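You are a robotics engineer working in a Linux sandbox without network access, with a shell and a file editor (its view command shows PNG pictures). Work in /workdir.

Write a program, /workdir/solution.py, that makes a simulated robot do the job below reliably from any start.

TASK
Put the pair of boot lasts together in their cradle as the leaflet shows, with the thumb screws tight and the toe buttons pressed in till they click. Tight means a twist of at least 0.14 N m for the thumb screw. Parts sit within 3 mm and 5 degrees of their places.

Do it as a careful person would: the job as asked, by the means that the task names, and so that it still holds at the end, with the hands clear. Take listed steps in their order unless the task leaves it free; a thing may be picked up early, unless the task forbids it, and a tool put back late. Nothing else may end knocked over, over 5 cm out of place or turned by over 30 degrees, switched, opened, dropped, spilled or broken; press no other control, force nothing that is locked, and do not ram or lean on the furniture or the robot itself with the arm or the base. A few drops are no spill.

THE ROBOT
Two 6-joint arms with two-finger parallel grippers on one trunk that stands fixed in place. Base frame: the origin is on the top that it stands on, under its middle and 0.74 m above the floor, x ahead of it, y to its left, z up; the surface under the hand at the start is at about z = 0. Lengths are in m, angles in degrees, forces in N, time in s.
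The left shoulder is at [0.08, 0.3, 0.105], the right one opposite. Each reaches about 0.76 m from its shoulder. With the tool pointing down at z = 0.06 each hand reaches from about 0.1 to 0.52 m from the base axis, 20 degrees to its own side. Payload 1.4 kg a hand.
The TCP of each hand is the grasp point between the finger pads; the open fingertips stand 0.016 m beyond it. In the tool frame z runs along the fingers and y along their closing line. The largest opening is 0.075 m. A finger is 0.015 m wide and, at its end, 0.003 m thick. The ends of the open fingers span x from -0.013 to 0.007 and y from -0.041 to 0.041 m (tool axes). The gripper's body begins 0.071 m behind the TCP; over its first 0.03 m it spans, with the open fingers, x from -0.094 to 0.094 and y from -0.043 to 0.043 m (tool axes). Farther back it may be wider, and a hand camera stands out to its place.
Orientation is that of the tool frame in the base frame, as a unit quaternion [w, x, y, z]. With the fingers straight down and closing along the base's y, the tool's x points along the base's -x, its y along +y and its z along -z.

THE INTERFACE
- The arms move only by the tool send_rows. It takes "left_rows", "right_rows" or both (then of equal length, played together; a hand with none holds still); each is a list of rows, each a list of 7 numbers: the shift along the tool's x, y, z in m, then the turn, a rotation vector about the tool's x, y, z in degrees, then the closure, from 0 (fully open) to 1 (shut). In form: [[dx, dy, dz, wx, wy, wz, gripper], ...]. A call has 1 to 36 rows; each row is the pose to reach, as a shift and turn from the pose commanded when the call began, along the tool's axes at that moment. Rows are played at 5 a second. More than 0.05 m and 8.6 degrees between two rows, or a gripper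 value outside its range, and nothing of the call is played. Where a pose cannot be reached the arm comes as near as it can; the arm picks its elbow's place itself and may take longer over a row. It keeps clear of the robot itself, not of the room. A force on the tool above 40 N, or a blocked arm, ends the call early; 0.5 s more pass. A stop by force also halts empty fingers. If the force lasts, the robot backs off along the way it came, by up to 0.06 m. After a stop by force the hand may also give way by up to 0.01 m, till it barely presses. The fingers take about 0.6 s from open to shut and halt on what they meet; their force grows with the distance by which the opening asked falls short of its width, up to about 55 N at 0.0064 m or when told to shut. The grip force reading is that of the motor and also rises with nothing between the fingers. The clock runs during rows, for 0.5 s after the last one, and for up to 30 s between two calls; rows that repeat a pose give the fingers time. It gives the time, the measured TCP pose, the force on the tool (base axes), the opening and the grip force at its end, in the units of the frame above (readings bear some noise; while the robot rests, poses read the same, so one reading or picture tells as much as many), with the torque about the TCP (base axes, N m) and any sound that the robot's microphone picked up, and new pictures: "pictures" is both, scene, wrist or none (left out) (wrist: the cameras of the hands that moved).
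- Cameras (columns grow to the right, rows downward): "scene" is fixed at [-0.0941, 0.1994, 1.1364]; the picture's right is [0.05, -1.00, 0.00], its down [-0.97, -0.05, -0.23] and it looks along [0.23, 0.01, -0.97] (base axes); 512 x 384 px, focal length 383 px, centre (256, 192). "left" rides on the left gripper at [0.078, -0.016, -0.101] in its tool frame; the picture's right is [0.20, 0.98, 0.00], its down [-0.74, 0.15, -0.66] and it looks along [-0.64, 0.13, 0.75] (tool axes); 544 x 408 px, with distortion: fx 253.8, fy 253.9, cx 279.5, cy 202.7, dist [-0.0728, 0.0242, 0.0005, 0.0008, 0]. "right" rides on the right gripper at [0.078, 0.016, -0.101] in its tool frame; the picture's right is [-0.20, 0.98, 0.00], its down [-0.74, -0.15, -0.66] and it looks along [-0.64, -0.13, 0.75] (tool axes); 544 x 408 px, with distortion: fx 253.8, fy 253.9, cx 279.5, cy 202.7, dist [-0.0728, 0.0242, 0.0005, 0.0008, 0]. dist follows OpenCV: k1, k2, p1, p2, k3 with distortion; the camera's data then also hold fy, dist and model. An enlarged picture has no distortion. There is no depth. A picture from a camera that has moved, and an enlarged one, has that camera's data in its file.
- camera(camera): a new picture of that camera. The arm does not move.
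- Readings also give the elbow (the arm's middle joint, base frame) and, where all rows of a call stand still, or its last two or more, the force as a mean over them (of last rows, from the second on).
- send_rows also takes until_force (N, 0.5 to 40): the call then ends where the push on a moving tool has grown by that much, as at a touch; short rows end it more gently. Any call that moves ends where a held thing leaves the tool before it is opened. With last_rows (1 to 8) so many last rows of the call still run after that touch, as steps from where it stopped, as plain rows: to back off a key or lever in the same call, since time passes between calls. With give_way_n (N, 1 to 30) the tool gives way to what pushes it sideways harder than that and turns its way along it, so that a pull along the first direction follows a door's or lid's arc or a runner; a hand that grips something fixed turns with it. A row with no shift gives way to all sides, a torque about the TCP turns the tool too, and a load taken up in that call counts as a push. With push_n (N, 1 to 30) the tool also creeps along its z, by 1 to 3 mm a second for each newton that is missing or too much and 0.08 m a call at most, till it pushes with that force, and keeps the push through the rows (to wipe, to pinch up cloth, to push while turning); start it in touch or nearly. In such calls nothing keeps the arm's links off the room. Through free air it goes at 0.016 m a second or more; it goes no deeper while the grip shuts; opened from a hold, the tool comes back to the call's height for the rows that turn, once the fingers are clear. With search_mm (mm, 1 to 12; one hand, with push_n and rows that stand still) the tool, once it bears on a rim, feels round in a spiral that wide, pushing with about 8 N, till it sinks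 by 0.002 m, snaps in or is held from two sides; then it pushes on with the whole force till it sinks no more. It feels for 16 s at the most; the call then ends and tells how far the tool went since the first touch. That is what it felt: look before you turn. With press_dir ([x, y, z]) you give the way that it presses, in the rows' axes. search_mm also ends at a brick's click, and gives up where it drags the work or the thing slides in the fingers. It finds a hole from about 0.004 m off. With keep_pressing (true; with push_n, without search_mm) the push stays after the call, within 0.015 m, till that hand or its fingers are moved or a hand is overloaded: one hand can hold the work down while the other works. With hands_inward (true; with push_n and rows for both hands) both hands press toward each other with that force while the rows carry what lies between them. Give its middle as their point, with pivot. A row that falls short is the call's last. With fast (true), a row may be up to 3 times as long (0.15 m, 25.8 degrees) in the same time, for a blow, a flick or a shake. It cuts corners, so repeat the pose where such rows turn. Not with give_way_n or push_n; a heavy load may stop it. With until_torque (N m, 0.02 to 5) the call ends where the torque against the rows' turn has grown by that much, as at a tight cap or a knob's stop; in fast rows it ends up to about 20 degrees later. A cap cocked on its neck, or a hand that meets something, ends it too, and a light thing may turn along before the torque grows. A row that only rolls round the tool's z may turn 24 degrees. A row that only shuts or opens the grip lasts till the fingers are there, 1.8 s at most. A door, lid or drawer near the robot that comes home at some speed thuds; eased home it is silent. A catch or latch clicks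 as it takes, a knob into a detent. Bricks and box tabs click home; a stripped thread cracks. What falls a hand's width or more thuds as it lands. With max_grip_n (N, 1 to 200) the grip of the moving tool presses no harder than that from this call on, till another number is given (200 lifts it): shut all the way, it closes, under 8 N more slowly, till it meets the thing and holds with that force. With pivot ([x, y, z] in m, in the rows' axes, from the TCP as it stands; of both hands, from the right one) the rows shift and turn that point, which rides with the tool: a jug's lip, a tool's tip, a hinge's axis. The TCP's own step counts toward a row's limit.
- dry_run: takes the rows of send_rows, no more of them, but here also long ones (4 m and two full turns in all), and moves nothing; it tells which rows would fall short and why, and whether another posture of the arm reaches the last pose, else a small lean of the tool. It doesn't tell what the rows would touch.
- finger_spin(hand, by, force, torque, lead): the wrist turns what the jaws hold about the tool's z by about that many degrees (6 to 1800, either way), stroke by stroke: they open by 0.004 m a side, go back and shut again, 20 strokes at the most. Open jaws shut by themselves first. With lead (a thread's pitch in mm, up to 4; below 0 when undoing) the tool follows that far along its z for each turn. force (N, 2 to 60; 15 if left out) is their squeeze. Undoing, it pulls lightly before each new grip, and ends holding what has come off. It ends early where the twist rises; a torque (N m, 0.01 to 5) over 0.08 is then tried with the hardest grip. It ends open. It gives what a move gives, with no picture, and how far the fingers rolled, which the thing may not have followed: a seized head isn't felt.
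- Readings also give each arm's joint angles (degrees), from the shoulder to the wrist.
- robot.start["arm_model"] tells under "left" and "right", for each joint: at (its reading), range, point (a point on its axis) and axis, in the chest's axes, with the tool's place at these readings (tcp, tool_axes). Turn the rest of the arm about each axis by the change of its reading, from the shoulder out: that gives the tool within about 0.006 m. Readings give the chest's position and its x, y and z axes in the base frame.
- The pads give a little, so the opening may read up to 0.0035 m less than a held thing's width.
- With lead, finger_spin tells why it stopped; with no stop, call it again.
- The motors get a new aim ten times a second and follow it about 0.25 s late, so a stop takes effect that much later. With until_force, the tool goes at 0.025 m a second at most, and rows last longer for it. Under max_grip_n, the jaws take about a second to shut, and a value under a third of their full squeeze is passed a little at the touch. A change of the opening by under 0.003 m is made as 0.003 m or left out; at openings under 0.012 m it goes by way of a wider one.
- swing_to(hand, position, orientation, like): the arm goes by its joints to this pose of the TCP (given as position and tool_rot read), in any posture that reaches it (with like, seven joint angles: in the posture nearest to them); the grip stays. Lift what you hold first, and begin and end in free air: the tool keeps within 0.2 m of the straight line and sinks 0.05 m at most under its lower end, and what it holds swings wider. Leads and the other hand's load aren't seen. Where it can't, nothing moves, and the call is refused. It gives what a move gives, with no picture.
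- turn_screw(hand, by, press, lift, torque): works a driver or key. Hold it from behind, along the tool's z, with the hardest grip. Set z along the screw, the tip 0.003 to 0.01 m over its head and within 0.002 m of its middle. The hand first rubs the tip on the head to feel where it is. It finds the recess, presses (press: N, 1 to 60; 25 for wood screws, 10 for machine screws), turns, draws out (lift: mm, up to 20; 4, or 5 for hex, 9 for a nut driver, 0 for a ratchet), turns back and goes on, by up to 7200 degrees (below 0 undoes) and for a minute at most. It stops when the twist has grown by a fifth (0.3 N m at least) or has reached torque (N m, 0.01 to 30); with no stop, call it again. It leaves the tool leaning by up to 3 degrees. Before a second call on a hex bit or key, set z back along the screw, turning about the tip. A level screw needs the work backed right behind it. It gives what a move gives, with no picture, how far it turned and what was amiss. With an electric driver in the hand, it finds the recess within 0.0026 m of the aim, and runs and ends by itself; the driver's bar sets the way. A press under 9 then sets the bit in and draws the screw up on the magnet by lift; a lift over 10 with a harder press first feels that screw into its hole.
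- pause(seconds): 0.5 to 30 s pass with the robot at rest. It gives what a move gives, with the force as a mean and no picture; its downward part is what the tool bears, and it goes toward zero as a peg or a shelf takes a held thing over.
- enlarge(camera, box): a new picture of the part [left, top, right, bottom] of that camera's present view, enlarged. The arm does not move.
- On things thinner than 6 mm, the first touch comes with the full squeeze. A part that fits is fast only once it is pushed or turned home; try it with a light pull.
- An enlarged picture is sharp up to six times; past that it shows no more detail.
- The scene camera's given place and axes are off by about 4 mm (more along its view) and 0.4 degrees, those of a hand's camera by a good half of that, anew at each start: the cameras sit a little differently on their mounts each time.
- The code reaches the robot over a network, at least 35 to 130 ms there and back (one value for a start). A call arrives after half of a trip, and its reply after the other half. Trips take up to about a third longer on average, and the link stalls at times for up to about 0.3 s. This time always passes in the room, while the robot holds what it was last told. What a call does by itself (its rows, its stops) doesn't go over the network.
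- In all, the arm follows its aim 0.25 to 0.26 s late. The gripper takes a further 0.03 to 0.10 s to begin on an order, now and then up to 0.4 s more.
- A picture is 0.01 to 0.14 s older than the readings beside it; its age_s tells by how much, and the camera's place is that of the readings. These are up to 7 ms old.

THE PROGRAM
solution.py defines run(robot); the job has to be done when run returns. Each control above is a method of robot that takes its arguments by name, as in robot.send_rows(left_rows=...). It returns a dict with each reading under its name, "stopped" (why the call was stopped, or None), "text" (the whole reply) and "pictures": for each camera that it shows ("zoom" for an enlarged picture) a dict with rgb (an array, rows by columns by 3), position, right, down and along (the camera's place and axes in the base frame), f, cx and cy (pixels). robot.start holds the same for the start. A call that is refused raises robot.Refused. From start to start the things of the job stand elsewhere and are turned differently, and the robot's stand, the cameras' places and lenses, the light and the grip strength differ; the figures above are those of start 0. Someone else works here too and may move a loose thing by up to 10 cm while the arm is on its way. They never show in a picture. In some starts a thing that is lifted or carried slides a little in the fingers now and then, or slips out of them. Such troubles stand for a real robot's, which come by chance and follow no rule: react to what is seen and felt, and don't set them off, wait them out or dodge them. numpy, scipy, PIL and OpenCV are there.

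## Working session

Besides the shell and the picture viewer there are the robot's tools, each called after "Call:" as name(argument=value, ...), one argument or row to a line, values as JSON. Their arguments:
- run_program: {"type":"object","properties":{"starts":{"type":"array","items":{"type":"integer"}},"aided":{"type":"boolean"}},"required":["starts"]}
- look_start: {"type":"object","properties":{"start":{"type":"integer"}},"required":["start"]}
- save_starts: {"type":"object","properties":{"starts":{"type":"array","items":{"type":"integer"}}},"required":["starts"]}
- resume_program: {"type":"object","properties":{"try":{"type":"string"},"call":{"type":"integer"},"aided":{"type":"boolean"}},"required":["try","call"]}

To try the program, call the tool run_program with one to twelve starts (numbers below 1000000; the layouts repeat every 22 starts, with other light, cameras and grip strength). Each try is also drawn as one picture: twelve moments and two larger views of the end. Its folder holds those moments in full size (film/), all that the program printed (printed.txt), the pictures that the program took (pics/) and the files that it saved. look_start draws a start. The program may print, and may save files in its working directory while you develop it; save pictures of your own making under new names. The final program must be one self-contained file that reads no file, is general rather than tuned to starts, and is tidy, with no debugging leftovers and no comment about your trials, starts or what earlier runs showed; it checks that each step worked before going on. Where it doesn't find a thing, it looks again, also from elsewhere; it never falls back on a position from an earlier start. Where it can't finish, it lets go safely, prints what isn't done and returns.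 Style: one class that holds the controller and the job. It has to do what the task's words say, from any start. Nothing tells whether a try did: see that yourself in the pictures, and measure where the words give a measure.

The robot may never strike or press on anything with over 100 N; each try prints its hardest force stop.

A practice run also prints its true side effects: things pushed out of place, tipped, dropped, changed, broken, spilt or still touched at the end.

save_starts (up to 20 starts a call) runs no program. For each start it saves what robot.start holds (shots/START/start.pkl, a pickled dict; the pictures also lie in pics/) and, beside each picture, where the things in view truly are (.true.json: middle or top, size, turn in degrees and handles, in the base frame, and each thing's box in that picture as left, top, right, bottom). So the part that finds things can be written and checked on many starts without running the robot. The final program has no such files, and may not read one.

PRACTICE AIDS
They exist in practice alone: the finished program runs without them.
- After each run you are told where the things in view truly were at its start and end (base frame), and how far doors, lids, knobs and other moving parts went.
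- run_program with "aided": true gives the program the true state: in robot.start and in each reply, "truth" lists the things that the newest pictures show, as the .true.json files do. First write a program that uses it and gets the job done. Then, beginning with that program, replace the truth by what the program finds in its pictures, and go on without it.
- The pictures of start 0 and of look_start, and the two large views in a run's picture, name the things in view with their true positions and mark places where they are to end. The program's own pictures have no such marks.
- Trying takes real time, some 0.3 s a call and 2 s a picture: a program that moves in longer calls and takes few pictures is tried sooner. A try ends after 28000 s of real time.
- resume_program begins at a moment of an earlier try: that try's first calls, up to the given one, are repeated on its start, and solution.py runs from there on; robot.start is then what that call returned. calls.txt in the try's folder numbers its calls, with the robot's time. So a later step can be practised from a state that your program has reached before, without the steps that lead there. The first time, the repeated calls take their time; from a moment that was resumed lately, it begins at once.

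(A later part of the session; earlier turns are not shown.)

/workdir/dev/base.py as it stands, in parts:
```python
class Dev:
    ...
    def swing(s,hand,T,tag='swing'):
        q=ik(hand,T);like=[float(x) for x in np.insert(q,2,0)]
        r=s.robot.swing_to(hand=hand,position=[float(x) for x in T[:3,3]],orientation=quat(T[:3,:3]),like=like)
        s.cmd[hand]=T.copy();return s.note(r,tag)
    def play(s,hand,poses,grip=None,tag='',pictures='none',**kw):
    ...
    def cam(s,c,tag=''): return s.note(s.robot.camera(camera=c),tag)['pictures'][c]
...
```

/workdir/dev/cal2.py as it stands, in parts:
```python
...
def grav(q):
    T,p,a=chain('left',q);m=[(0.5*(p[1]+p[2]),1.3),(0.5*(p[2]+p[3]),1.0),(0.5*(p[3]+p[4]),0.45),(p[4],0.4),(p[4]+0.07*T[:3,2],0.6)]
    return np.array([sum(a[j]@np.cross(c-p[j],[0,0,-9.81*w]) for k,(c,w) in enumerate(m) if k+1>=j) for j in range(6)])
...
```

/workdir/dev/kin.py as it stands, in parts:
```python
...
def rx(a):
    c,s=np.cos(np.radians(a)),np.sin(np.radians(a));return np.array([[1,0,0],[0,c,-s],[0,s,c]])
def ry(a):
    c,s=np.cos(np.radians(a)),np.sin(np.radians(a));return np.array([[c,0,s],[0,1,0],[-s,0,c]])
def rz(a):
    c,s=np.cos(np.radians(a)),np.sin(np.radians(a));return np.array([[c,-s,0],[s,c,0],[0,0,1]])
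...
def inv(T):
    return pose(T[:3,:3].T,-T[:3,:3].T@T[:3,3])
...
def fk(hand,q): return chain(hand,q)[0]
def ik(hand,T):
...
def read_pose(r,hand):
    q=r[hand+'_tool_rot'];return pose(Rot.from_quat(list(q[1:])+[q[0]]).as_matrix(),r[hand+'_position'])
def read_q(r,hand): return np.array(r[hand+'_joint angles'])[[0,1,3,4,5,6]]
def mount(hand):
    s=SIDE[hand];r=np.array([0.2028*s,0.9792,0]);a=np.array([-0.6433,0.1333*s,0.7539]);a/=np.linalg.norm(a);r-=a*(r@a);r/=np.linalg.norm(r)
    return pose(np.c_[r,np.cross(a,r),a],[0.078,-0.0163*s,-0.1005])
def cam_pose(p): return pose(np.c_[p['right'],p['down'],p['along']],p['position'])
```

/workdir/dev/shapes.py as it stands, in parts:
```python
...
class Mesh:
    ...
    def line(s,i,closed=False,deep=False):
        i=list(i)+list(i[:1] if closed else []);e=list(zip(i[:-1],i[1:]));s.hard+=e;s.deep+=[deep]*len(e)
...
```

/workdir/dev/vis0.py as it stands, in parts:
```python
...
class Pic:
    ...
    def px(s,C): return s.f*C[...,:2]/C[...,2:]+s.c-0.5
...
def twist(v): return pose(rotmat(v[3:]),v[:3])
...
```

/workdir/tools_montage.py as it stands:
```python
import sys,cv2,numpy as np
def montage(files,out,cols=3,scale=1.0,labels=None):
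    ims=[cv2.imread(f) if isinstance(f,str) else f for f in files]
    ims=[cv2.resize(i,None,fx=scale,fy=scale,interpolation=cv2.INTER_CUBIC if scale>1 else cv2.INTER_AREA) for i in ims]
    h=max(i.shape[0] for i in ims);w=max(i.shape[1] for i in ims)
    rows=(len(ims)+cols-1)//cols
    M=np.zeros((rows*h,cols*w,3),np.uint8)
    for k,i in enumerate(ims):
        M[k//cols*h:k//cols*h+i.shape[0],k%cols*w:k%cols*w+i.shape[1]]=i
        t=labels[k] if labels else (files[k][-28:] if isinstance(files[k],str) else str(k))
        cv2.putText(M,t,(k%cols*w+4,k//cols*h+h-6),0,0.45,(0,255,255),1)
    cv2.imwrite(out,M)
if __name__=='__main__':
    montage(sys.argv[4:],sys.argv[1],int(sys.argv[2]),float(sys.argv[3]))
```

View /workdir/tmp/m.png

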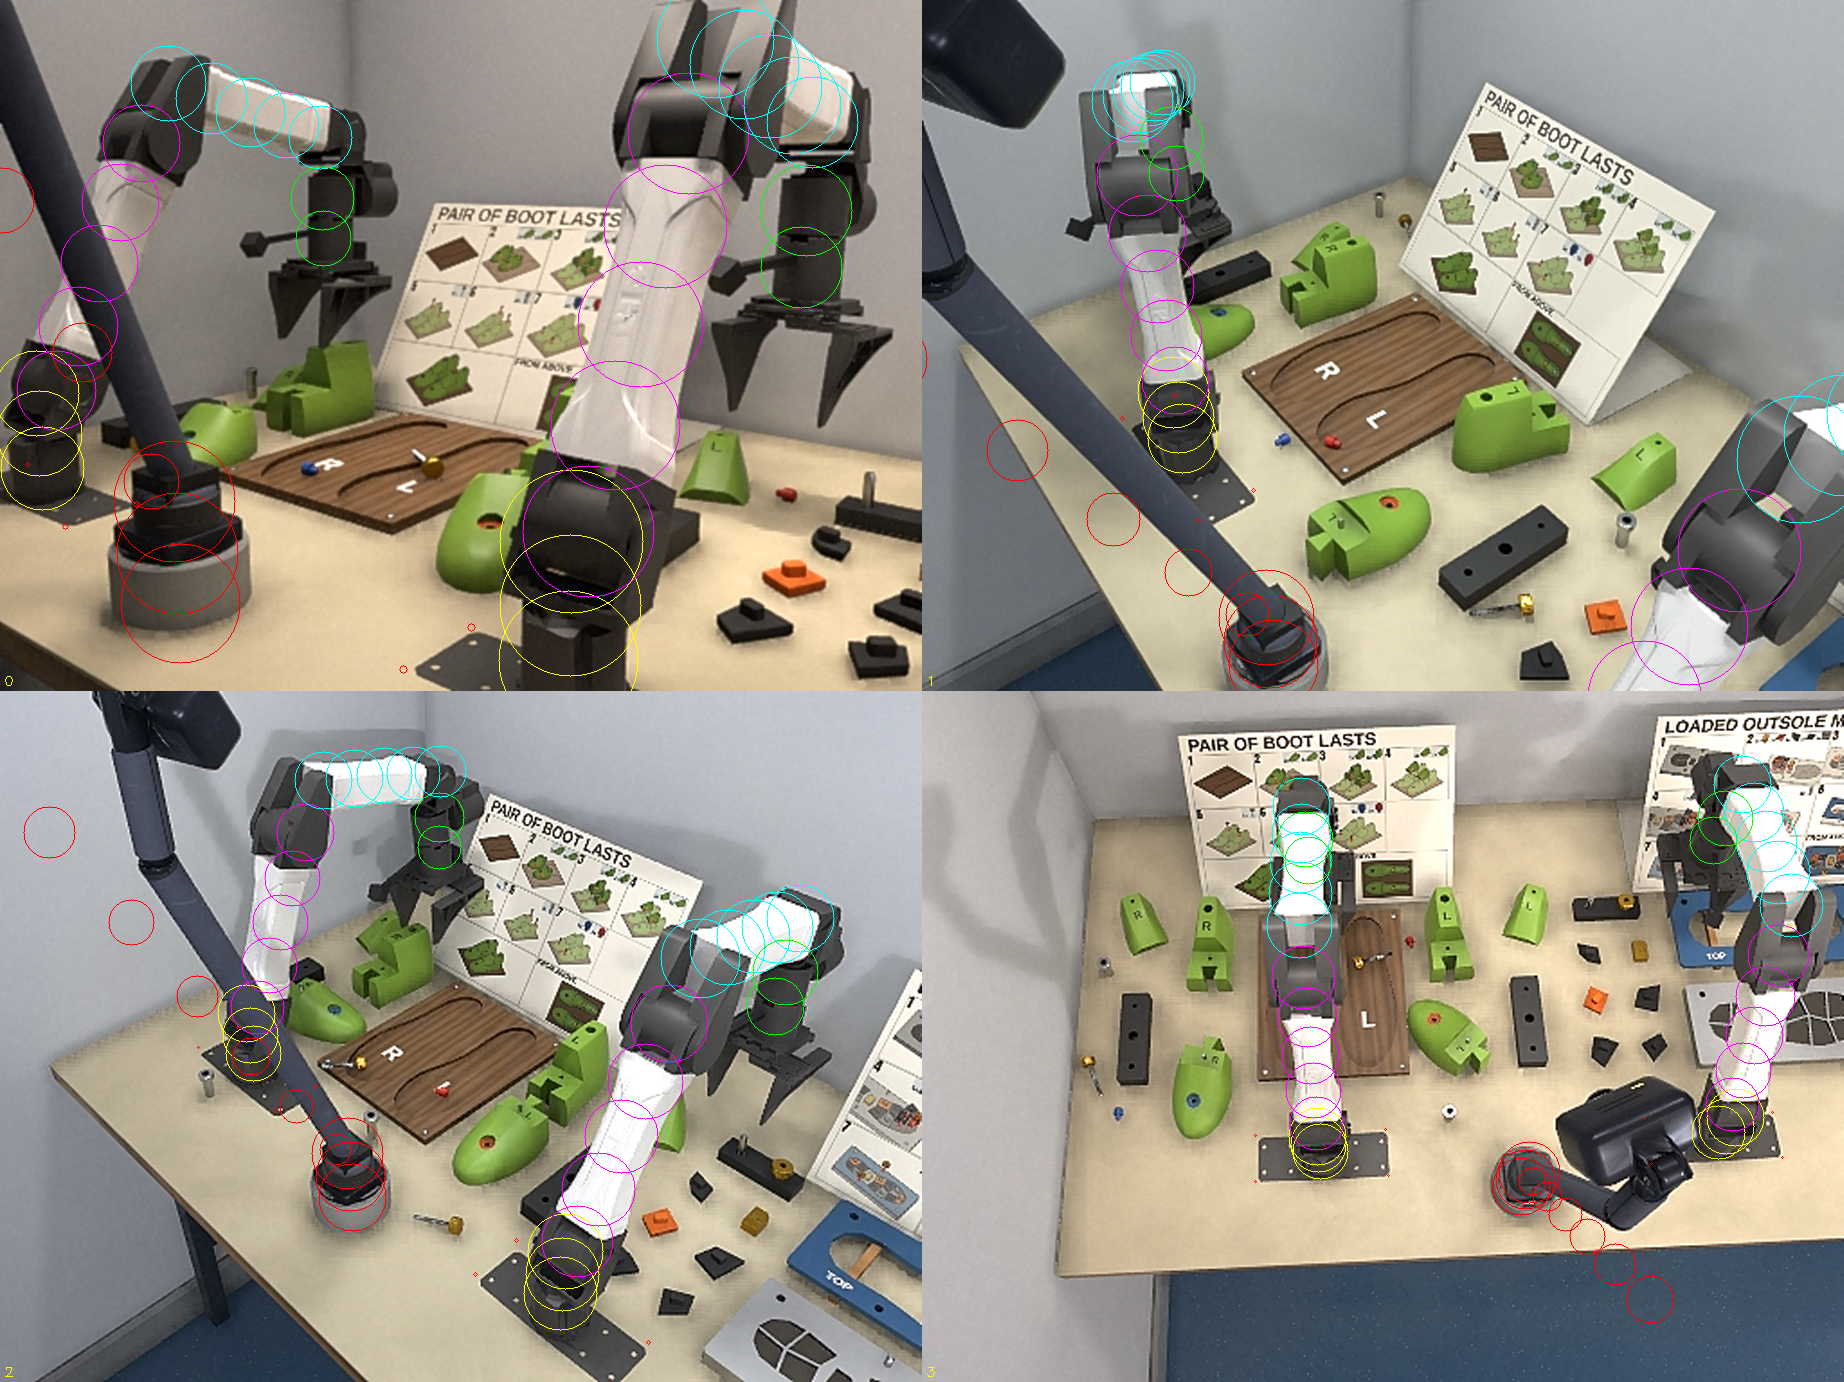

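```bash
mkdir -p /workdir/src; cd /workdir/src; cat > a_kin.py <<'E'
"""Assemble a pair of boot lasts in their cradle.

The hand cameras find the parts by fitting edge models to the pictures. The same fits feed a Kalman filter that
learns how the arms truly stand, so that every grasp and every fit is aimed by sight. Lengths are in metres and
joint angles in degrees, except in the tables of shapes, which are in millimetres. Poses are 4 x 4 matrices.
"""
from types import SimpleNamespace as Record

import cv2
import numpy as np
from scipy.spatial import cKDTree
from scipy.spatial.transform import Rotation

MM = 1e-3
DEGREE = np.pi / 180

# ---------------------------------------------------------------------------------------------------- geometry

X, Y, Z = range(3)


def pose(rotation=np.eye(3), position=(0, 0, 0)):
    position = np.asarray(position, float)
    out = np.zeros(np.broadcast_shapes(rotation.shape[:-2], position.shape[:-1]) + (4, 4))
    out[..., :3, :3], out[..., :3, 3], out[..., 3, 3] = rotation, position, 1
    return out


def shift(x, y, z):
    return pose(position=np.stack(np.broadcast_arrays(x, y, z), -1))


def turn(axis, degrees):
    angle = np.radians(np.asarray(degrees, float))
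    i, j = (axis + 1) % 3, (axis + 2) % 3
    out = np.zeros(angle.shape + (4, 4))
    out[..., axis, axis] = out[..., 3, 3] = 1
    out[..., i, i] = out[..., j, j] = np.cos(angle)
    out[..., j, i], out[..., i, j] = np.sin(angle), -np.sin(angle)
    return out


def inverse(frame):
    back = np.swapaxes(frame[..., :3, :3], -1, -2)
    return pose(back, -(back @ frame[..., :3, 3:])[..., 0])


def apply(frame, points):
    """Points (n x 3) carried by one pose, or by each of a stack of poses."""
    return points @ np.swapaxes(frame[..., :3, :3], -1, -2) + frame[..., None, :3, 3]


def norm(vectors):
    return np.linalg.norm(vectors, axis=-1)


def unit(vectors):
    return vectors / (norm(vectors)[..., None] + 1e-15)


def rotation_vector(frame):
    return Rotation.from_matrix(frame[..., :3, :3]).as_rotvec()


def from_twist(twist):
    return pose(Rotation.from_rotvec(twist[..., 3:]).as_matrix(), twist[..., :3])


def to_twist(frame):
    return np.concatenate([frame[..., :3, 3], rotation_vector(frame)], -1)


def twist_map(frame):
    """The matrix that takes a small twist given in a frame to the twist in that frame's parent."""
    out = np.kron(np.eye(2), frame[:3, :3])
    out[:3, 3:] = np.cross(frame[:3, 3], frame[:3, :3].T).T
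    return out


def blend(start, end, shares):
    """Poses on the straight way from one pose to another."""
    return start @ from_twist(np.multiply.outer(shares, to_twist(inverse(start) @ end)))


def spread(lengths, angles):
    """Covariance of a twist from its standard deviations in millimetres and degrees."""
    return np.diag(np.r_[np.broadcast_to(lengths, 3) * MM, np.broadcast_to(angles, 3) * DEGREE] ** 2)


def grid(*axes):
    return np.stack(np.meshgrid(*axes, indexing='ij'), -1).reshape(-1, len(axes))


def thin(points, cell):
    """One point for each cube of the given size."""
    keys = np.round(points / cell).astype(np.int64) @ [1 << 40, 1 << 20, 1]
    return points[np.unique(keys, return_index=True)[1]]


# -------------------------------------------------------------------------------------------------- the robot

SIDES = {'left': 1, 'right': -1}
LOWEST = np.array([-148., -88, 2, -88, 2, -118])
HIGHEST = np.array([173., 118, 175, 88, 178, 118])
DOWN = np.diag([-1., 1, -1, 1])
WRIST_TO_TCP = np.array([0.044, 0, 0.1663])
FULL_OPENING = 0.075


def shoulder(side):
    return np.array([0.06, 0.3 * side, 0.105])


def links(side, q):
    """Frames of the six links, each at its joint, and of the tool; q may be a stack of postures."""
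    q = np.asarray(q, float)
    steps = (shift(*shoulder(side)) @ turn(Z, -side * q[..., 0]), shift(0.02, 0, 0) @ turn(Y, q[..., 1]),
             shift(0, 0, 0.264) @ turn(Y, q[..., 2] - 90), shift(0.245, 0, 0.06) @ turn(Y, q[..., 3] - 90),
             shift(0, 0, -0.074) @ turn(X, side * (q[..., 4] - 90)), turn(Z, side * q[..., 5]),
             DOWN @ shift(*WRIST_TO_TCP))
    frames = [steps[0]]
    for step in steps[1:]:
        frames.append(frames[-1] @ step)
    return frames


def tool_pose(side, q):
    return links(side, q)[-1]


def joint_lines(side, frames):
    """A point on each joint's axis, and that axis."""
    axes = [sign * frame[..., :3, axis] for frame, axis, sign in zip(frames, (Z, Y, Y, Y, X, Z),
                                                                   (-side, 1, 1, 1, side, side))]
    return np.stack([frame[..., :3, 3] for frame in frames[:6]], -2), np.stack(axes, -2)


def weight_torques(side, q):
    """Rough torque of the arm's own weight about each joint, in N m."""
    frames = links(side, q)
    points, axes = joint_lines(side, frames)
    masses = np.array([0, 1.3, 1.0, 0.45, 0.4, 0.6])
    ends = np.concatenate([points[..., 1:, :], apply(frames[5], np.array([[0, 0, -0.14]]))], -2)
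    beyond = np.triu(np.ones((6, 6))) * masses
    levers = beyond @ ((points + ends) / 2) - beyond.sum(1)[:, None] * points
    return np.sum(axes * np.cross(levers, [0, 0, -9.81]), -1)


def posture(side, tool):
    """Joint angles, elbow up, for a tool pose or a stack of them; NaN where the arm is too short."""
    wrist = tool[..., :3, 3] - tool[..., :3, :3] @ WRIST_TO_TCP - shoulder(side)
    yaw = np.degrees(np.arctan2(wrist[..., 1], wrist[..., 0]))
    local = turn(Z, -yaw) @ tool @ DOWN
    roll = np.degrees(np.arcsin(np.clip(-local[..., 1, 2], -1, 1)))
    pitch = np.arctan2(local[..., 0, 2], local[..., 2, 2])
    spin = np.degrees(np.arctan2(local[..., 1, 0], local[..., 1, 1]))
    out = np.hypot(wrist[..., 0], wrist[..., 1]) - 0.02 + 0.074 * np.sin(pitch)
    up = wrist[..., 2] + 0.074 * np.cos(pitch)
    upper, lower, span = 0.264, np.hypot(0.245, 0.06), np.hypot(out, up)
    with np.errstate(invalid='ignore'):
        lean = np.arctan2(out, up) - np.arccos((upper ** 2 + span ** 2 - lower ** 2) / (2 * upper * span))
        bend = np.pi + np.arctan2(0.06, 0.245) - np.arccos((upper ** 2 + lower ** 2 - span ** 2) / (2 * upper * lower))
    return np.stack([-side * yaw, lean / DEGREE, bend / DEGREE, (pitch - lean - bend) / DEGREE + 180,
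                     90 + side * roll, side * spin], -1)


def camera_mount(side):
    along = unit(np.array([-0.6433, 0.1333 * side, 0.7539]))
    right = np.array([0.2028 * side, 0.9792, 0])
    right = unit(right - along * (right @ along))
    return pose(np.c_[right, np.cross(along, right), along], [0.078, -0.0163 * side, -0.1005])
E
cat > /workdir/dev/t.py <<'E'
import sys;sys.path.insert(0,'/workdir/src')
import a_kin as A,kin,cal2,numpy as np,time
rng=np.random.default_rng(0);Q=rng.uniform([-100,-20,60,-30,20,-112],[100,70,160,85,160,112],(5,6))
for h,s in A.SIDES.items():
    T=A.tool_pose(s,Q);print(abs(T-[kin.fk(h,q) for q in Q]).max(),abs(A.posture(s,T)-Q).max())
print(A.weight_torques(1,Q)-[cal2.grav(q) for q in Q]);print(A.weight_torques(1,Q[0]))
t=time.time()
for i in range(100):A.weight_torques(1,Q[0])
print((time.time()-t)*10,'ms')
import pickle
L,d,_=pickle.load(open('fit1.pkl','rb'));print(L.round(1));print({k:round(float(v),2) for k,v in d.items()})
E
cd /workdir/dev; python3 t.py
```

```text
0.0 4.263256414560601e-14
0.0 4.263256414560601e-14
[[ 0.  0.  0. -0. -0. -0.]
 [ 0.  0. -0. -0.  0.  0.]
 [ 0.  0.  0.  0. -0.  0.]
 [ 0.  0. -0. -0. -0.  0.]
 [ 0. -0. -0.  0. -0. -0.]]
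[ 0.      5.3003  4.701   0.767   0.2178 -0.    ]
0.1379537582397461 ms
[[  0.   45.9   4.2   4.3   4.4   4.3   4.    3.5   3.    2.5   2.1   1.9  -4.2  -4.3  -4.3  -4.2  -3.8  -3.3  -2.8  -2.3  -2.   -1.7]
 [  3.8  77.4  12.8  13.4  13.8  13.6  12.5  10.8   9.1   7.5   6.5   5.9 -12.6 -13.3 -13.7 -13.4 -12.3 -10.7  -9.   -7.4  -6.4  -5.9]
 [ 15.   98.   23.1  24.4  25.   24.5  22.9  20.1  17.1  14.3  12.3  11.1 -23.  -24.3 -25.  -24.5 -22.8 -20.  -17.  -14.3 -12.3 -11.1]
 [ 35.   98.   28.5  30.4  31.2  30.6  28.4  25.   21.1  17.7  15.3  13.8 -28.3 -30.2 -31.  -30.4 -28.2 -24.8 -21.  -17.6 -15.2 -13.7]
 [ 60.6  98.   29.3  31.2  32.1  31.4  29.2  25.7  21.8  18.2  15.8  14.2 -28.4 -30.3 -31.  -30.4 -28.1 -24.7 -21.1 -17.7 -15.4 -13.7]
 [ 88.2  98.   30.3  32.4  33.3  32.8  30.3  26.7  22.5  19.   16.5  14.7 -27.4 -29.3 -30.1 -29.7 -27.5 -24.1 -20.4 -17.2 -14.9 -13.3]
 [103.3  98.   32.6  34.3  35.4  34.9  32.4  28.3  24.1  20.2  17.5  15.7 -27.1 -28.8 -30.1 -29.7 -27.5 -23.8 -20.1 -16.8 -14.6 -13.3]
 [115.1  97.9  34.4  36.5  37.3  36.5  34.   29.9  25.4  21.4  18.5  16.6 -27.2 -29.3 -30.1 -29.6 -27.5 -24.2 -20.5 -17.2 -14.9 -13.3]
 [137.   84.7  38.7  40.6  41.1  40.4  37.9  34.4  29.3  24.3  20.4  17.9 -30.6 -32.5 -33.  -32.4 -30.4 -27.6 -23.4 -19.3 -16.2 -14.2]
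 [155.1  72.8  43.1  44.8  45.3  44.4  41.8  37.8  32.8  26.6  21.2  17.7 -36.1 -37.6 -38.1 -37.4 -35.3 -31.9 -27.5 -22.  -17.3 -14.4]
 [171.2  61.9  45.1  46.6  47.1  46.3  43.9  40.1  34.7  27.2  20.1  15.3 -41.1 -42.6 -42.9 -42.2 -40.  -36.5 -31.7 -24.7 -18.2 -13.8]
 [190.6  49.3  44.1  45.5  45.9  45.3  43.1  39.8  34.4  26.6  18.8  14.  -45.4 -46.7 -47.  -46.3 -44.  -40.3 -34.9 -27.5 -20.  -15.6]
 [215.5  39.2  40.3  41.5  41.9  41.3  39.5  36.4  31.8  24.9  17.9  13.8 -44.1 -45.5 -45.9 -45.2 -43.1 -39.7 -34.7 -27.5 -20.2 -15.8]
 [240.2  33.3  31.7  32.7  33.   32.6  31.1  28.7  25.2  19.8  14.4  11.2 -38.6 -39.6 -40.  -39.4 -37.6 -34.6 -30.5 -24.4 -18.3 -14.5]
 [257.3  28.7  20.8  21.6  21.8  21.6  20.6  18.8  16.4  12.5   8.5   6.2 -28.9 -29.6 -29.7 -29.3 -28.  -25.7 -22.5 -17.8 -13.2 -10.3]
 [267.1  22.   10.8  11.1  11.3  11.2  10.6   9.7   8.4   6.4   4.3   3.2 -16.9 -17.2 -17.2 -16.9 -16.  -14.5 -12.7  -9.9  -7.2  -5.5]
 [270.3  16.3   3.5   3.4   3.3   3.1   2.9   2.6   2.1   1.6   1.1   0.9  -5.5  -5.3  -4.9  -4.5  -4.   -3.3  -2.4  -1.3  -0.4   0.2]]
{'deck': 49.92, 'slot': 114.99, 'slotw': 13.47, 'mouth': 7.95, 'axis': 0.09, 'axis2': -0.0, 'bore': 37.08, 'borev': 0.03, 'borer': 7.39, 'nut': 101.26, 'nutv': 0.09, 'nutr': 3.34, 'gap': -0.01, 'gap2': 0.5, 'gap3': 0.13, 'hole': 100.84, 'holev': 0.0, 'holer': 3.58, 'ten': 115.11, 'neck': 7.51, 'tenw': 13.02, 'lead': 44.32, 'tenh': 48.91, 'ten2': 116.87, 'neck2': 5.74, 'tenw2': 10.8, 'pin': 153.29, 'pinv': 1.93, 'pinr': 3.23, 'pinz': 56.26, 'pinh': 59.86, 'pinr2': 2.15, 'sock': 220.35, 'sockv': -0.0, 'sockr': 11.04, 'sockdz': 0.6, 'sockz': 34.26, 'ringo': 10.72, 'ringi': 5.36}
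```

```bash
cd /workdir/dev; rm -f ../tmp/m.png; cat > t.py <<'E'
from vis0 import *
import glob
ims=[];lab=[]
for run in sorted(glob.glob('/workdir/runs/005*')):
    for e in pickle.load(open(run+'/log.pkl','rb')):
        if e['pictures'] and 'zoom' in e['pictures'] and any(k in e['tag'] for k in('screw','thimble','button')):
            ims.append(e['pictures']['zoom']['rgb'][...,::-1]);lab.append(run[-7:]+e['tag'])
print(len(ims))
montage(ims[:24],'/workdir/tmp/m.png',6,0.6,lab)
E
python3 t.py
```

```text
30
```

View /workdir/tmp/m.png

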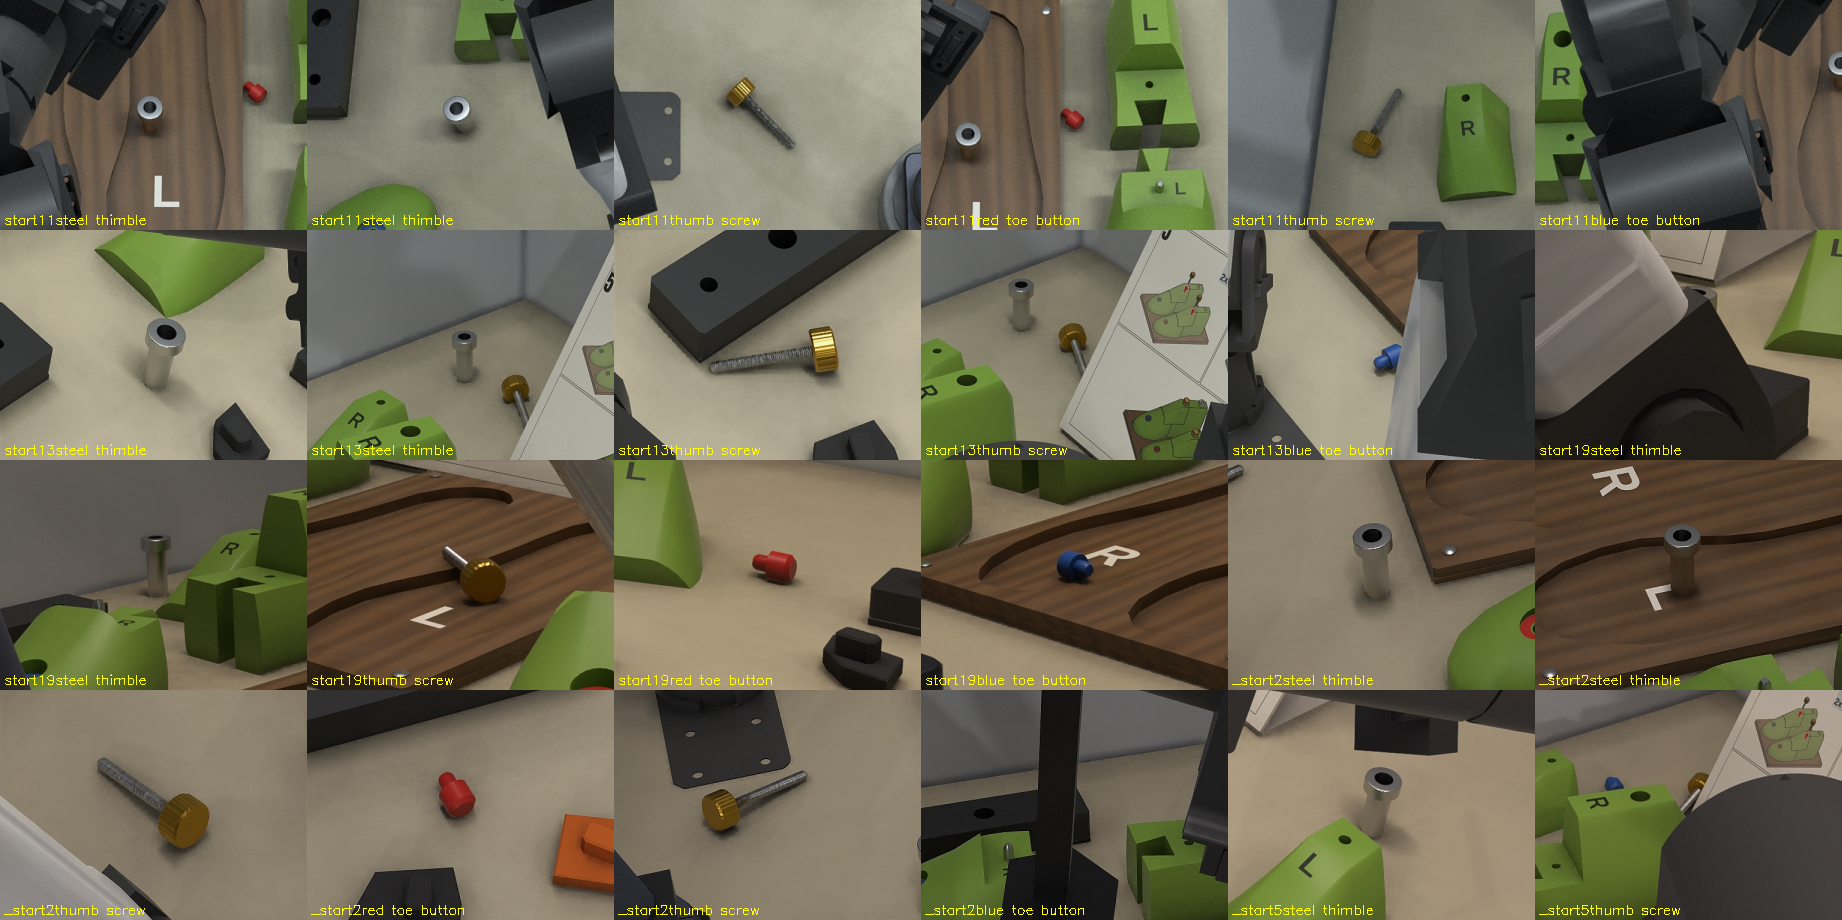

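```bash
cd /workdir/src; python3 - <<'E'
import pickle,numpy as np
L,d,_=pickle.load(open('/workdir/dev/fit1.pkl','rb'))
L=L.round(1)
rows=[]
for r in L:
    f=lambda v:' '.join(f'{x:5.1f}' for x in v)
    rows.append(f'    {r[0]:5.1f} {r[1]:4.1f}  {f(r[2:12])}\n                {f(r[12:])}')
open('/workdir/tmp/loft.txt','w').write('\n'.join(rows))
E
cat > b_shapes.py <<E


# ----------------------------------------------------------------------------------------------------- shapes

# Cross-sections of the left last: distance from the heel, height, then the left and the right flank at LEVELS.
LEVELS = np.array([0, 0.07, 0.18, 0.32, 0.48, 0.64, 0.78, 0.9, 0.97, 1])
SECTIONS = np.array("""
$(cat /workdir/tmp/loft.txt)
""".split(), float).reshape(-1, 22)
E
cat >> b_shapes.py <<'E'
DECK, CROWN, WALL, SLOT, JOINT, STEP = 50, 98, 88.2, 115, 137, 171.2
BORE, SCREW_HOLE, SOCKET, SOCKET_FLOOR = 37, 101, 220.3, 34.3
MIDDLES = {'heel': 66, 'fore': 192, 'instep': 126}

# The cradle: half its length and width, its heights, one pocket's outline and where a last's heel lies in it.
PLATE, PLATE_TOP, POCKET_FLOOR = np.array([148, 120]), 12, 5
POCKET = np.array([
    (-135.3, 52), (-131.5, 39.5), (-122, 27), (-104.5, 17), (-80, 11.3), (-55, 10), (-35, 14.3), (-20, 18.7),
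    (-2, 23.7), (20, 26.7), (48, 26.7), (75, 26), (100, 25.7), (120.5, 31.7), (132, 43), (136, 52.5), (136, 63),
    (132, 72.5), (120.5, 83.5), (100, 89.5), (75, 90.5), (48, 91.7), (20, 95.7), (-2, 99.5), (-20, 103.3),
    (-35, 105.3), (-55, 104.3), (-80, 100.3), (-104.5, 91.5), (-122, 80), (-131.5, 70), (-135.3, 62)])
HEEL_IN_CRADLE = (135.3, 58)

# Turned parts: radius and height from the tip up, with the origin in the middle of the head.
PROFILES = {'screw': [(2.2, -59), (3, -58), (3, -6), (10.2, -6), (11, -5.2), (11, 5.2), (10.2, 6)],
            'thimble': [(6, -38), (7, -37), (7, -4), (10.5, -4), (10.5, 3.3), (9.8, 4)],
            'button': [(3, -13), (4, -12), (4, -6), (6, -6), (7, -5), (7, 4.5), (5.5, 6)]}
THIMBLE_BORE = 5.2


def circle(x, y, z, radius, corners=20):
    angles = np.arange(corners) * 2 * np.pi / corners
    return np.c_[x + radius * np.cos(angles), y + radius * np.sin(angles), np.broadcast_to(z, corners)]


def rectangle(x0, x1, y0, y1, z):
    return np.array([(x0, y0, z), (x1, y0, z), (x1, y1, z), (x0, y1, z)], float)


def closed(line):
    return np.r_[line, line[:1]]


def flank(along, side, low=0.0, high=CROWN):
    row = np.array([np.interp(along, SECTIONS[:, 0], column) for column in SECTIONS.T])
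    heights = low + LEVELS * (min(high, row[1]) - low)
    widths = np.interp(heights, LEVELS * row[1], row[2:12] if side > 0 else row[12:])
    return np.c_[np.full(len(LEVELS), along), widths, heights]


def loft(stations, low=0.0, high=CROWN):
    return np.array([np.r_[flank(along, 1, low, high), flank(along, -1, low, high)[::-1]] for along in stations])


def ridges(rings, columns=(0, 9, 10, 19)):
    return [rings[:, column] for column in columns]


def heel_model():
    back, front = loft(SECTIONS[:6, 0]), loft([WALL, SLOT], high=DECK)
    skins = [back, front]
    lines = ridges(back, (0, 19)) + ridges(back[2:], (9, 10)) + ridges(front) + [
        back[2, 9:11], back[0, [0, 19]], closed(loft([WALL], DECK)[0]), closed(circle(BORE, 0, CROWN, 7.4)),
        closed(circle(SCREW_HOLE, 0, DECK, 3.3, 12)), closed(rectangle(SLOT, SLOT, -13.5, 13.5, DECK)[1:3])]
    for side in (1, -1):
        outer = [flank(along, side, high=DECK) for along in (SLOT, JOINT)]
        cheek = np.array([np.r_[edge, edge[::-1] * [1, 0, 1] + [0, side * width, 0]]
                          for edge, width in zip(outer, (13.5, 7.95))])
        skins.append(cheek)
        lines += ridges(cheek) + [closed(cheek[1]), cheek[0, [10, 19]]]
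    return skins, lines


def instep_model():
    body = loft([WALL + 0.1, *SECTIONS[6:10, 0], STEP - 0.5], low=DECK)
    return [body], ridges(body, (0, 19)) + ridges(body[:3], (9, 10)) + [
        closed(body[0]), closed(body[-1]), closed(circle(SCREW_HOLE, 0, CROWN, 3.6, 12))]


def fore_model():
    deck, toe = loft([JOINT + 0.1, SECTIONS[9, 0], STEP], high=DECK), loft(SECTIONS[10:, 0])
    tenon = np.array([[(JOINT, neck, z), (end, wide, z), (end, -wide, z), (JOINT, -neck, z)] for z, end, neck, wide in
                      ((0, 115.1, 7.5, 13), (44.3, 115.1, 7.5, 13), (48.9, 116.9, 5.7, 10.8))])
    dowel = np.array([circle(153.3, 1.9, z, radius, 10) for z, radius in ((DECK, 3.2), (56.3, 3.2), (59.9, 2.2))])
    rim = circle(SOCKET, 0, 0, 11)
    rim[:, 2] = np.interp(rim[:, 0], SECTIONS[:, 0], SECTIONS[:, 1]) + 0.6
    return [deck, toe, tenon, dowel], ridges(deck) + ridges(toe, (0, 19)) + ridges(tenon, range(4)) + [
        closed(deck[0]), toe[-1, [0, 19]], closed(loft([STEP], DECK)[0]), tenon[0], tenon[2], closed(dowel[2]),
        closed(rim)]


def turned_model(kind):
    body = np.array([circle(0, 0, z, radius) for radius, z in PROFILES[kind]])
    rims = {'screw': (0, 4, 5), 'thimble': (0, 3, 5), 'button': (0, 4, 5)}[kind]
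    bore = [closed(circle(0, 0, body[-1, 0, 2], THIMBLE_BORE))] if kind == 'thimble' else []
    return [body], [closed(body[i]) for i in rims] + bore


def triangles_of(rings):
    """Outward triangles of a closed skin over a stack of rings."""
    after = np.roll(rings, -1, 1)
    faces = [np.stack([rings[:-1], after[:-1], after[1:]], -2), np.stack([rings[:-1], after[1:], rings[1:]], -2)]
    for cap in (rings[0, ::-1], rings[-1]):
        faces.append(np.stack([np.broadcast_to(cap[0], cap[2:].shape), cap[1:-1], cap[2:]], -2))
    faces = np.concatenate([face.reshape(-1, 3, 3) for face in faces])
    return faces if np.linalg.det(faces - rings.mean((0, 1))).sum() > 0 else faces[:, ::-1]


def normals_of(triangles):
    return unit(np.cross(triangles[:, 1] - triangles[:, 0], triangles[:, 2] - triangles[:, 0]))


def segments_of(lines):
    return np.concatenate([np.stack([line[:-1], line[1:]], 1) for line in lines])


def surface_points(triangles, cell):
    weights = grid(np.linspace(0, 1, 16), np.linspace(0, 1, 16))
    weights = np.c_[weights, 1 - weights.sum(1)][weights.sum(1) < 1.001]
    return thin((weights @ triangles).reshape(-1, 3), cell)


def solid(skins, lines):
    """A shape with its triangles, its sharp edges, and its smooth edges with the normals on either side."""
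    smooth, between = [], []
    for rings in skins:
        count = (len(rings) - 1) * rings.shape[1]
        facing = normals_of(triangles_of(rings))
        facing = unit(facing[:count] + facing[count:2 * count]).reshape(len(rings) - 1, -1, 3)
        smooth += [np.stack([rings[:-1], rings[1:]], -2), np.stack([rings[1:-1], np.roll(rings[1:-1], -1, 1)], -2)]
        between += [np.stack([facing, np.roll(facing, 1, 1)], -2), np.stack([facing[:-1], facing[1:]], -2)]
    triangles = np.concatenate([triangles_of(rings) for rings in skins])
    points = surface_points(triangles, 3.5 * MM)
    return Record(triangles=triangles, sharp=segments_of(lines), points=points, sparse=thin(points, 12 * MM),
                  smooth=np.concatenate([edges.reshape(-1, 2, 3) for edges in smooth]),
                  between=np.concatenate([pairs.reshape(-1, 2, 3) for pairs in between]))


def origin_in_last(kind):
    return np.array([MIDDLES[kind], 0, DECK if kind == 'instep' else 0])


def part_shape(kind, side=1):
    """The shape of a part; a block of the last has its origin in the middle of its sole and x toward the toe."""
    if kind in PROFILES:
        (skins, lines), origin = turned_model(kind), 0
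    else:
        skins, lines = {'heel': heel_model, 'fore': fore_model, 'instep': instep_model}[kind]()
        origin = origin_in_last(kind)
    return solid(*([(piece - origin) * [MM, side * MM, MM] for piece in pieces] for pieces in (skins, lines)))


def in_pocket(places):
    """Which of these places (n x 2, in the cradle's frame) lie within a pocket."""
    outline = POCKET.astype(np.float32)
    return np.array([cv2.pointPolygonTest(outline, (x / MM, abs(y) / MM), False) > 0 for x, y in places], bool)


def cradle_shape():
    (x, y), top = PLATE * MM, PLATE_TOP * MM
    slab = np.array([rectangle(-x, x, -y, y, z) for z in (0, POCKET_FLOOR * MM)])
    rims = [rectangle(-x, x, -y, y, top)]
    rims += [np.c_[POCKET[::-side] * [MM, side * MM], np.full(len(POCKET), top)] for side in (1, -1)]
    upper = segments_of([closed(rim) for rim in rims])
    lower = upper.copy()
    lower[:4, :, 2], lower[4:, :, 2] = 0, POCKET_FLOOR * MM
    places = grid(np.linspace(-x, x, 75), np.linspace(-y, y, 61))
    points = np.c_[places, np.where(in_pocket(places), POCKET_FLOOR * MM, top)]
    return Record(triangles=triangles_of(slab), upper=upper, lower=lower, points=points, sparse=thin(points, 0.02),
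                  outward=unit(np.cross(upper[:, 1] - upper[:, 0], [0, 0, 1])))


def gripper_triangles(opening):
    """The fingers and the gripper's body in the tool frame, as far as they block the hand's camera."""
    half = opening / MM / 2
    finger = np.array([rectangle(back, front, half - 0.5, half + thickness, z) for z, back, front, thickness in (
        (17, -5, 8, 4), (-14, -40, 9, 13), (-27, -60, 10, 19), (-45, -92, 10, 27))])
    body = np.array([rectangle(-92, 10, -50, 50, z) for z in (-45, -90)])
    return np.concatenate([triangles_of(rings * MM) for rings in (finger, finger * [1, -1, 1], body)])


def hand_spheres(side, opening):
    """Spheres (x, y, z, radius) in the tool frame that cover the hand and its camera."""
    half = opening / MM / 2
    rows = ((14, 2, (-2, 1.5, 5)), (9, 3, (4, -2, -8)), (2, 4, (3, -6, -15)), (-8, 6, (1, -12, -24)),
            (-20, 8, (-1, -18, -36)), (-34, 11, (-4, -28, -52)), (-46, 9, (-82,)))
    fingers = [(x, sign * (half + radius), z, radius) for z, radius, xs in rows for x in xs for sign in (1, -1)]
    body = [(x, y, -66, 23) for x in (-15, -44, -71) for y in (-24, 24)]
    return np.array(fingers + body + [(-44, 0, -120, 37), (85, -16 * side, -108, 21), (40, -8 * side, -115, 14)]) * MM


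# Spheres that cover the upper arm, the forearm and the wrist, by link.
ARM_SPHERES = {1: np.array([(0, 0, z, 44) for z in (100, 180, 264)]) * MM,
               2: np.array([(x, 0, 60, radius) for x, radius in ((45, 45), (115, 33), (180, 33), (245, 42))]) * MM,
               3: np.array([(0, 0, -74, 40), (52, 0, -65, 36)]) * MM}


def sphere_points(spheres):
    directions = unit(grid(*[np.linspace(-1, 1, 6)] * 3))
    return thin((spheres[:, None, :3] + spheres[:, None, 3:] * directions).reshape(-1, 3), 8 * MM)


def stand_points():
    """The feet of the two arms and the camera post between them."""
    spheres = [(-0.27 * z, 0, z, 0.022) for z in np.arange(0.1, 0.7, 0.025)]
    spheres += [(0, 0, z, 0.047) for z in (0, 0.025, 0.05, 0.07)]
    spheres += [(0.06, 0.3 * side, z, 0.04) for side in (1, -1) for z in (0, 0.025, 0.05, 0.08, 0.105)]
    plates = [grid(np.linspace(0.024, 0.096, 13), side * np.linspace(0.2, 0.4, 34), [0.003]) for side in (1, -1)]
    return np.concatenate([sphere_points(np.array(spheres))] + plates)
E
cat > /workdir/dev/lib.py <<'E'
import glob,sys,pickle,time,os
sys.path.insert(0,'/workdir')
from tools_montage import montage
_src=''.join(open(f).read() for f in sorted(glob.glob('/workdir/src/[a-w]_*.py')))
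open('/workdir/tmp/all_src.py','w').write(_src)
exec(compile(_src,'/workdir/tmp/all_src.py','exec'))
np.set_printoptions(precision=3,suppress=True,linewidth=170)
E
cd ../dev; rm -f ../tmp/m.png; cat > t.py <<'E'
from lib import *
import vis0
t=time.time()
for k in('heel','fore','instep','screw','thimble','button'):
    s=part_shape(k);print(k,len(s.triangles),len(s.sharp),len(s.smooth),len(s.points),len(s.sparse))
c=cradle_shape();print(c.outward[:6],c.upper[4],c.outward[36],c.upper[36],len(stand_points()),time.time()-t)
ims=[]
for run,tag,op,ns in(('006_start10','cal',.075,(3,)),('006_start11','cal',.075,(9,)),('008_start10','raw',0,(2,)),('008_start12','raw',0,(9,))):
    L=[e for e in pickle.load(open(f'/workdir/runs/{run}/log.pkl','rb')) if e['tag'].startswith(tag) and e['pictures']]
    for n in ns:
        p=vis0.Pic(L[n]['pictures']['left']);im=cv2.resize((255*(p.rgb[...,::-1]/255.)**.6).astype(np.uint8),None,fx=1.7,fy=1.7,interpolation=cv2.INTER_CUBIC)
        T=apply(inverse(camera_mount(1)),gripper_triangles(op))
        for tr in T:
            if (tr[:,2]>.005).all():cv2.polylines(im,[np.clip(p.px(tr)*1.7,-5000,5000).astype(np.int32)],True,(0,255,255),1)
        ims.append(im)
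montage(ims,'/workdir/tmp/m.png',2,1)
E
python3 t.py
```

```text
heel 464 126 240 4290 360
fore 468 105 322 3605 314
instep 236 66 180 1594 138
screw 276 60 220 282 14
thimble 236 80 180 274 24
button 276 60 220 106 6
[[ 0.     -1.      0.    ]
 [ 1.      0.      0.    ]
 [ 0.      1.     -0.    ]
 [-1.      0.      0.    ]
 [ 0.9033 -0.4291  0.    ]
 [ 0.725  -0.6887  0.    ]] [[-0.1353  0.062   0.012 ]
 [-0.1315  0.07    0.012 ]] [ 0.9568 -0.2909  0.    ] [[-0.1353 -0.052   0.012 ]
 [-0.1315 -0.0395  0.012 ]] 4877 0.04732394218444824
```

View /workdir/tmp/m.png

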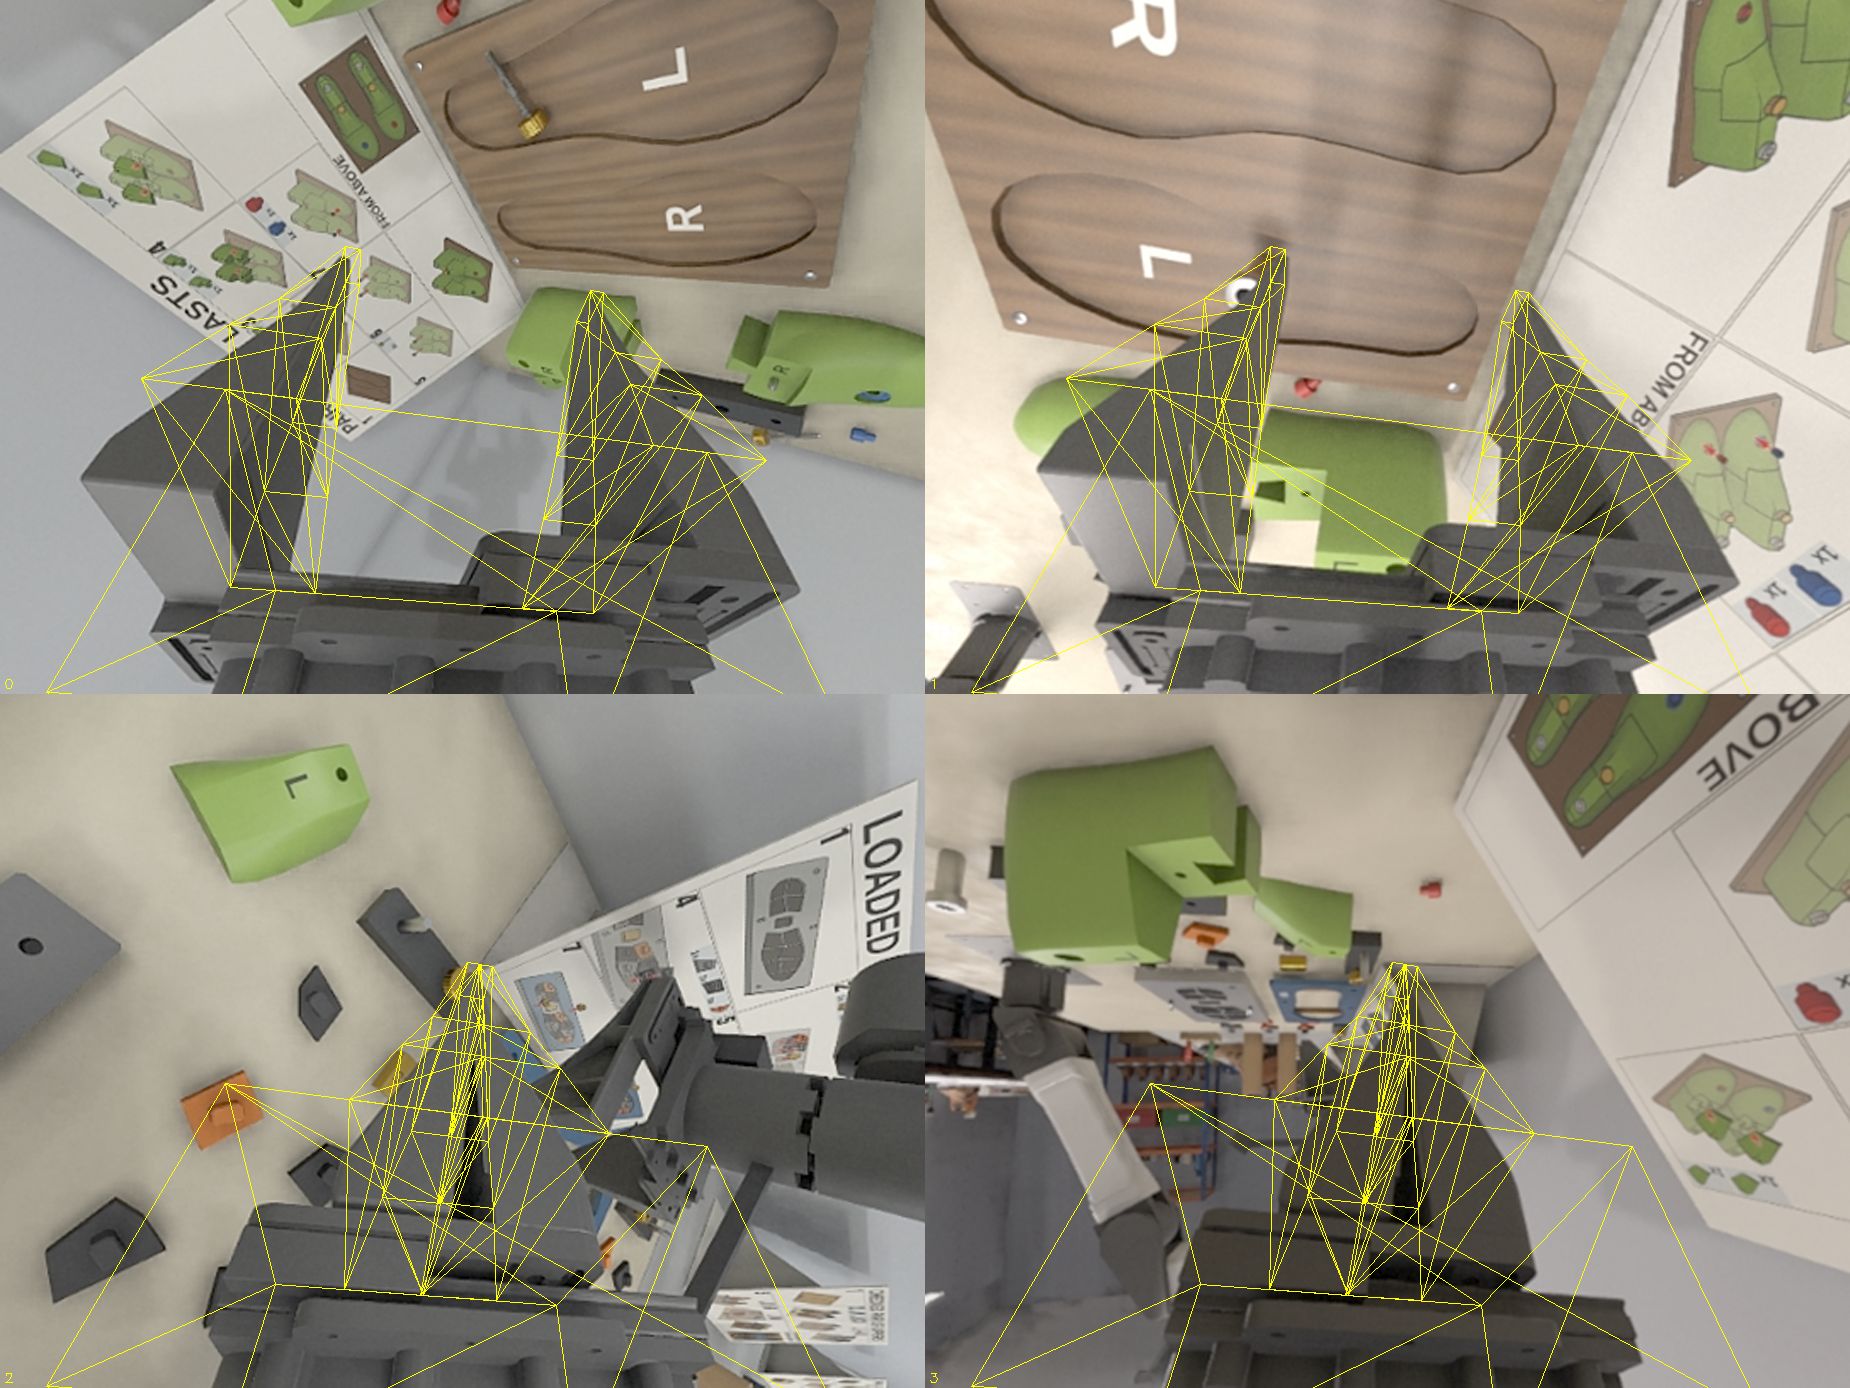

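```bash
cd /workdir/src; python3 - <<'E'
s=open('b_shapes.py').read()
s=s.replace("(17, -5, 8, 4), (-14, -40, 9, 13), (-27, -60, 10, 19), (-45, -92, 10, 27))])","(17, -5, 8, 4), (-14, -40, 9, 14), (-45, -80, 10, 24), (-71, -92, 10, 29))])")
s=s.replace("rectangle(-92, 10, -50, 50, z) for z in (-45, -90)","rectangle(-92, 18, -half - 38, half + 38, z) for z in (-70, -100)")
s=s.replace("(-46, 9, (-82,)))","(-48, 10, (-80,)), (-58, 14, (-7, -40, -76)))")
s=s.replace("body = [(x, y, -66, 23) for x in (-15, -44, -71) for y in (-24, 24)]","body = [(x, y, -86, 22) for x in (-12, -44, -74) for y in (-25, 25)]")
open('b_shapes.py','w').write(s)
E
cd ../dev; cat > e6.py <<'E'
def run(robot):
    d=Dev(robot);rng=np.random.default_rng(1);out=[]
    for T in (pose(ry(-12)@DOWN,[0.39,0.24,0.16]),pose(rx(40)@rz(-70)@DOWN,[0.27,0.2,0.15])):
        q0=ik('left',T);d.swing('left',T);c=q0.copy()
        for k in range(36):
            sc=[.15,.3,.6,1.5][k%4];n=[1,3,2][k%3];t=c+np.clip(q0-c,-sc,sc)*.3+rng.normal(0,sc,6)
            d.play('left',[fk('left',c+(t-c)*i/n) for i in range(1,n+1)],grip=0.5);c=t
            a=ik('left',read_pose(d.r,'left'));b=read_q(d.r,'left')
            p=None
            if k%6==5:
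                p=d.cam('left');p=ik('left',cam_pose(p)@inv(mount('left')))
            out.append((c.copy(),a,b,p,n))
    print(d.r['text'] if 0 else d.log[-2]['text'])
    print({k:v for k,v in d.log[-1]['pictures']['left'].items() if k!='rgb'})
    pickle.dump(out,open('out.pkl','wb'))
E
cat kin.py base.py e6.py > ../solution.py
```

```text
(no output)
```

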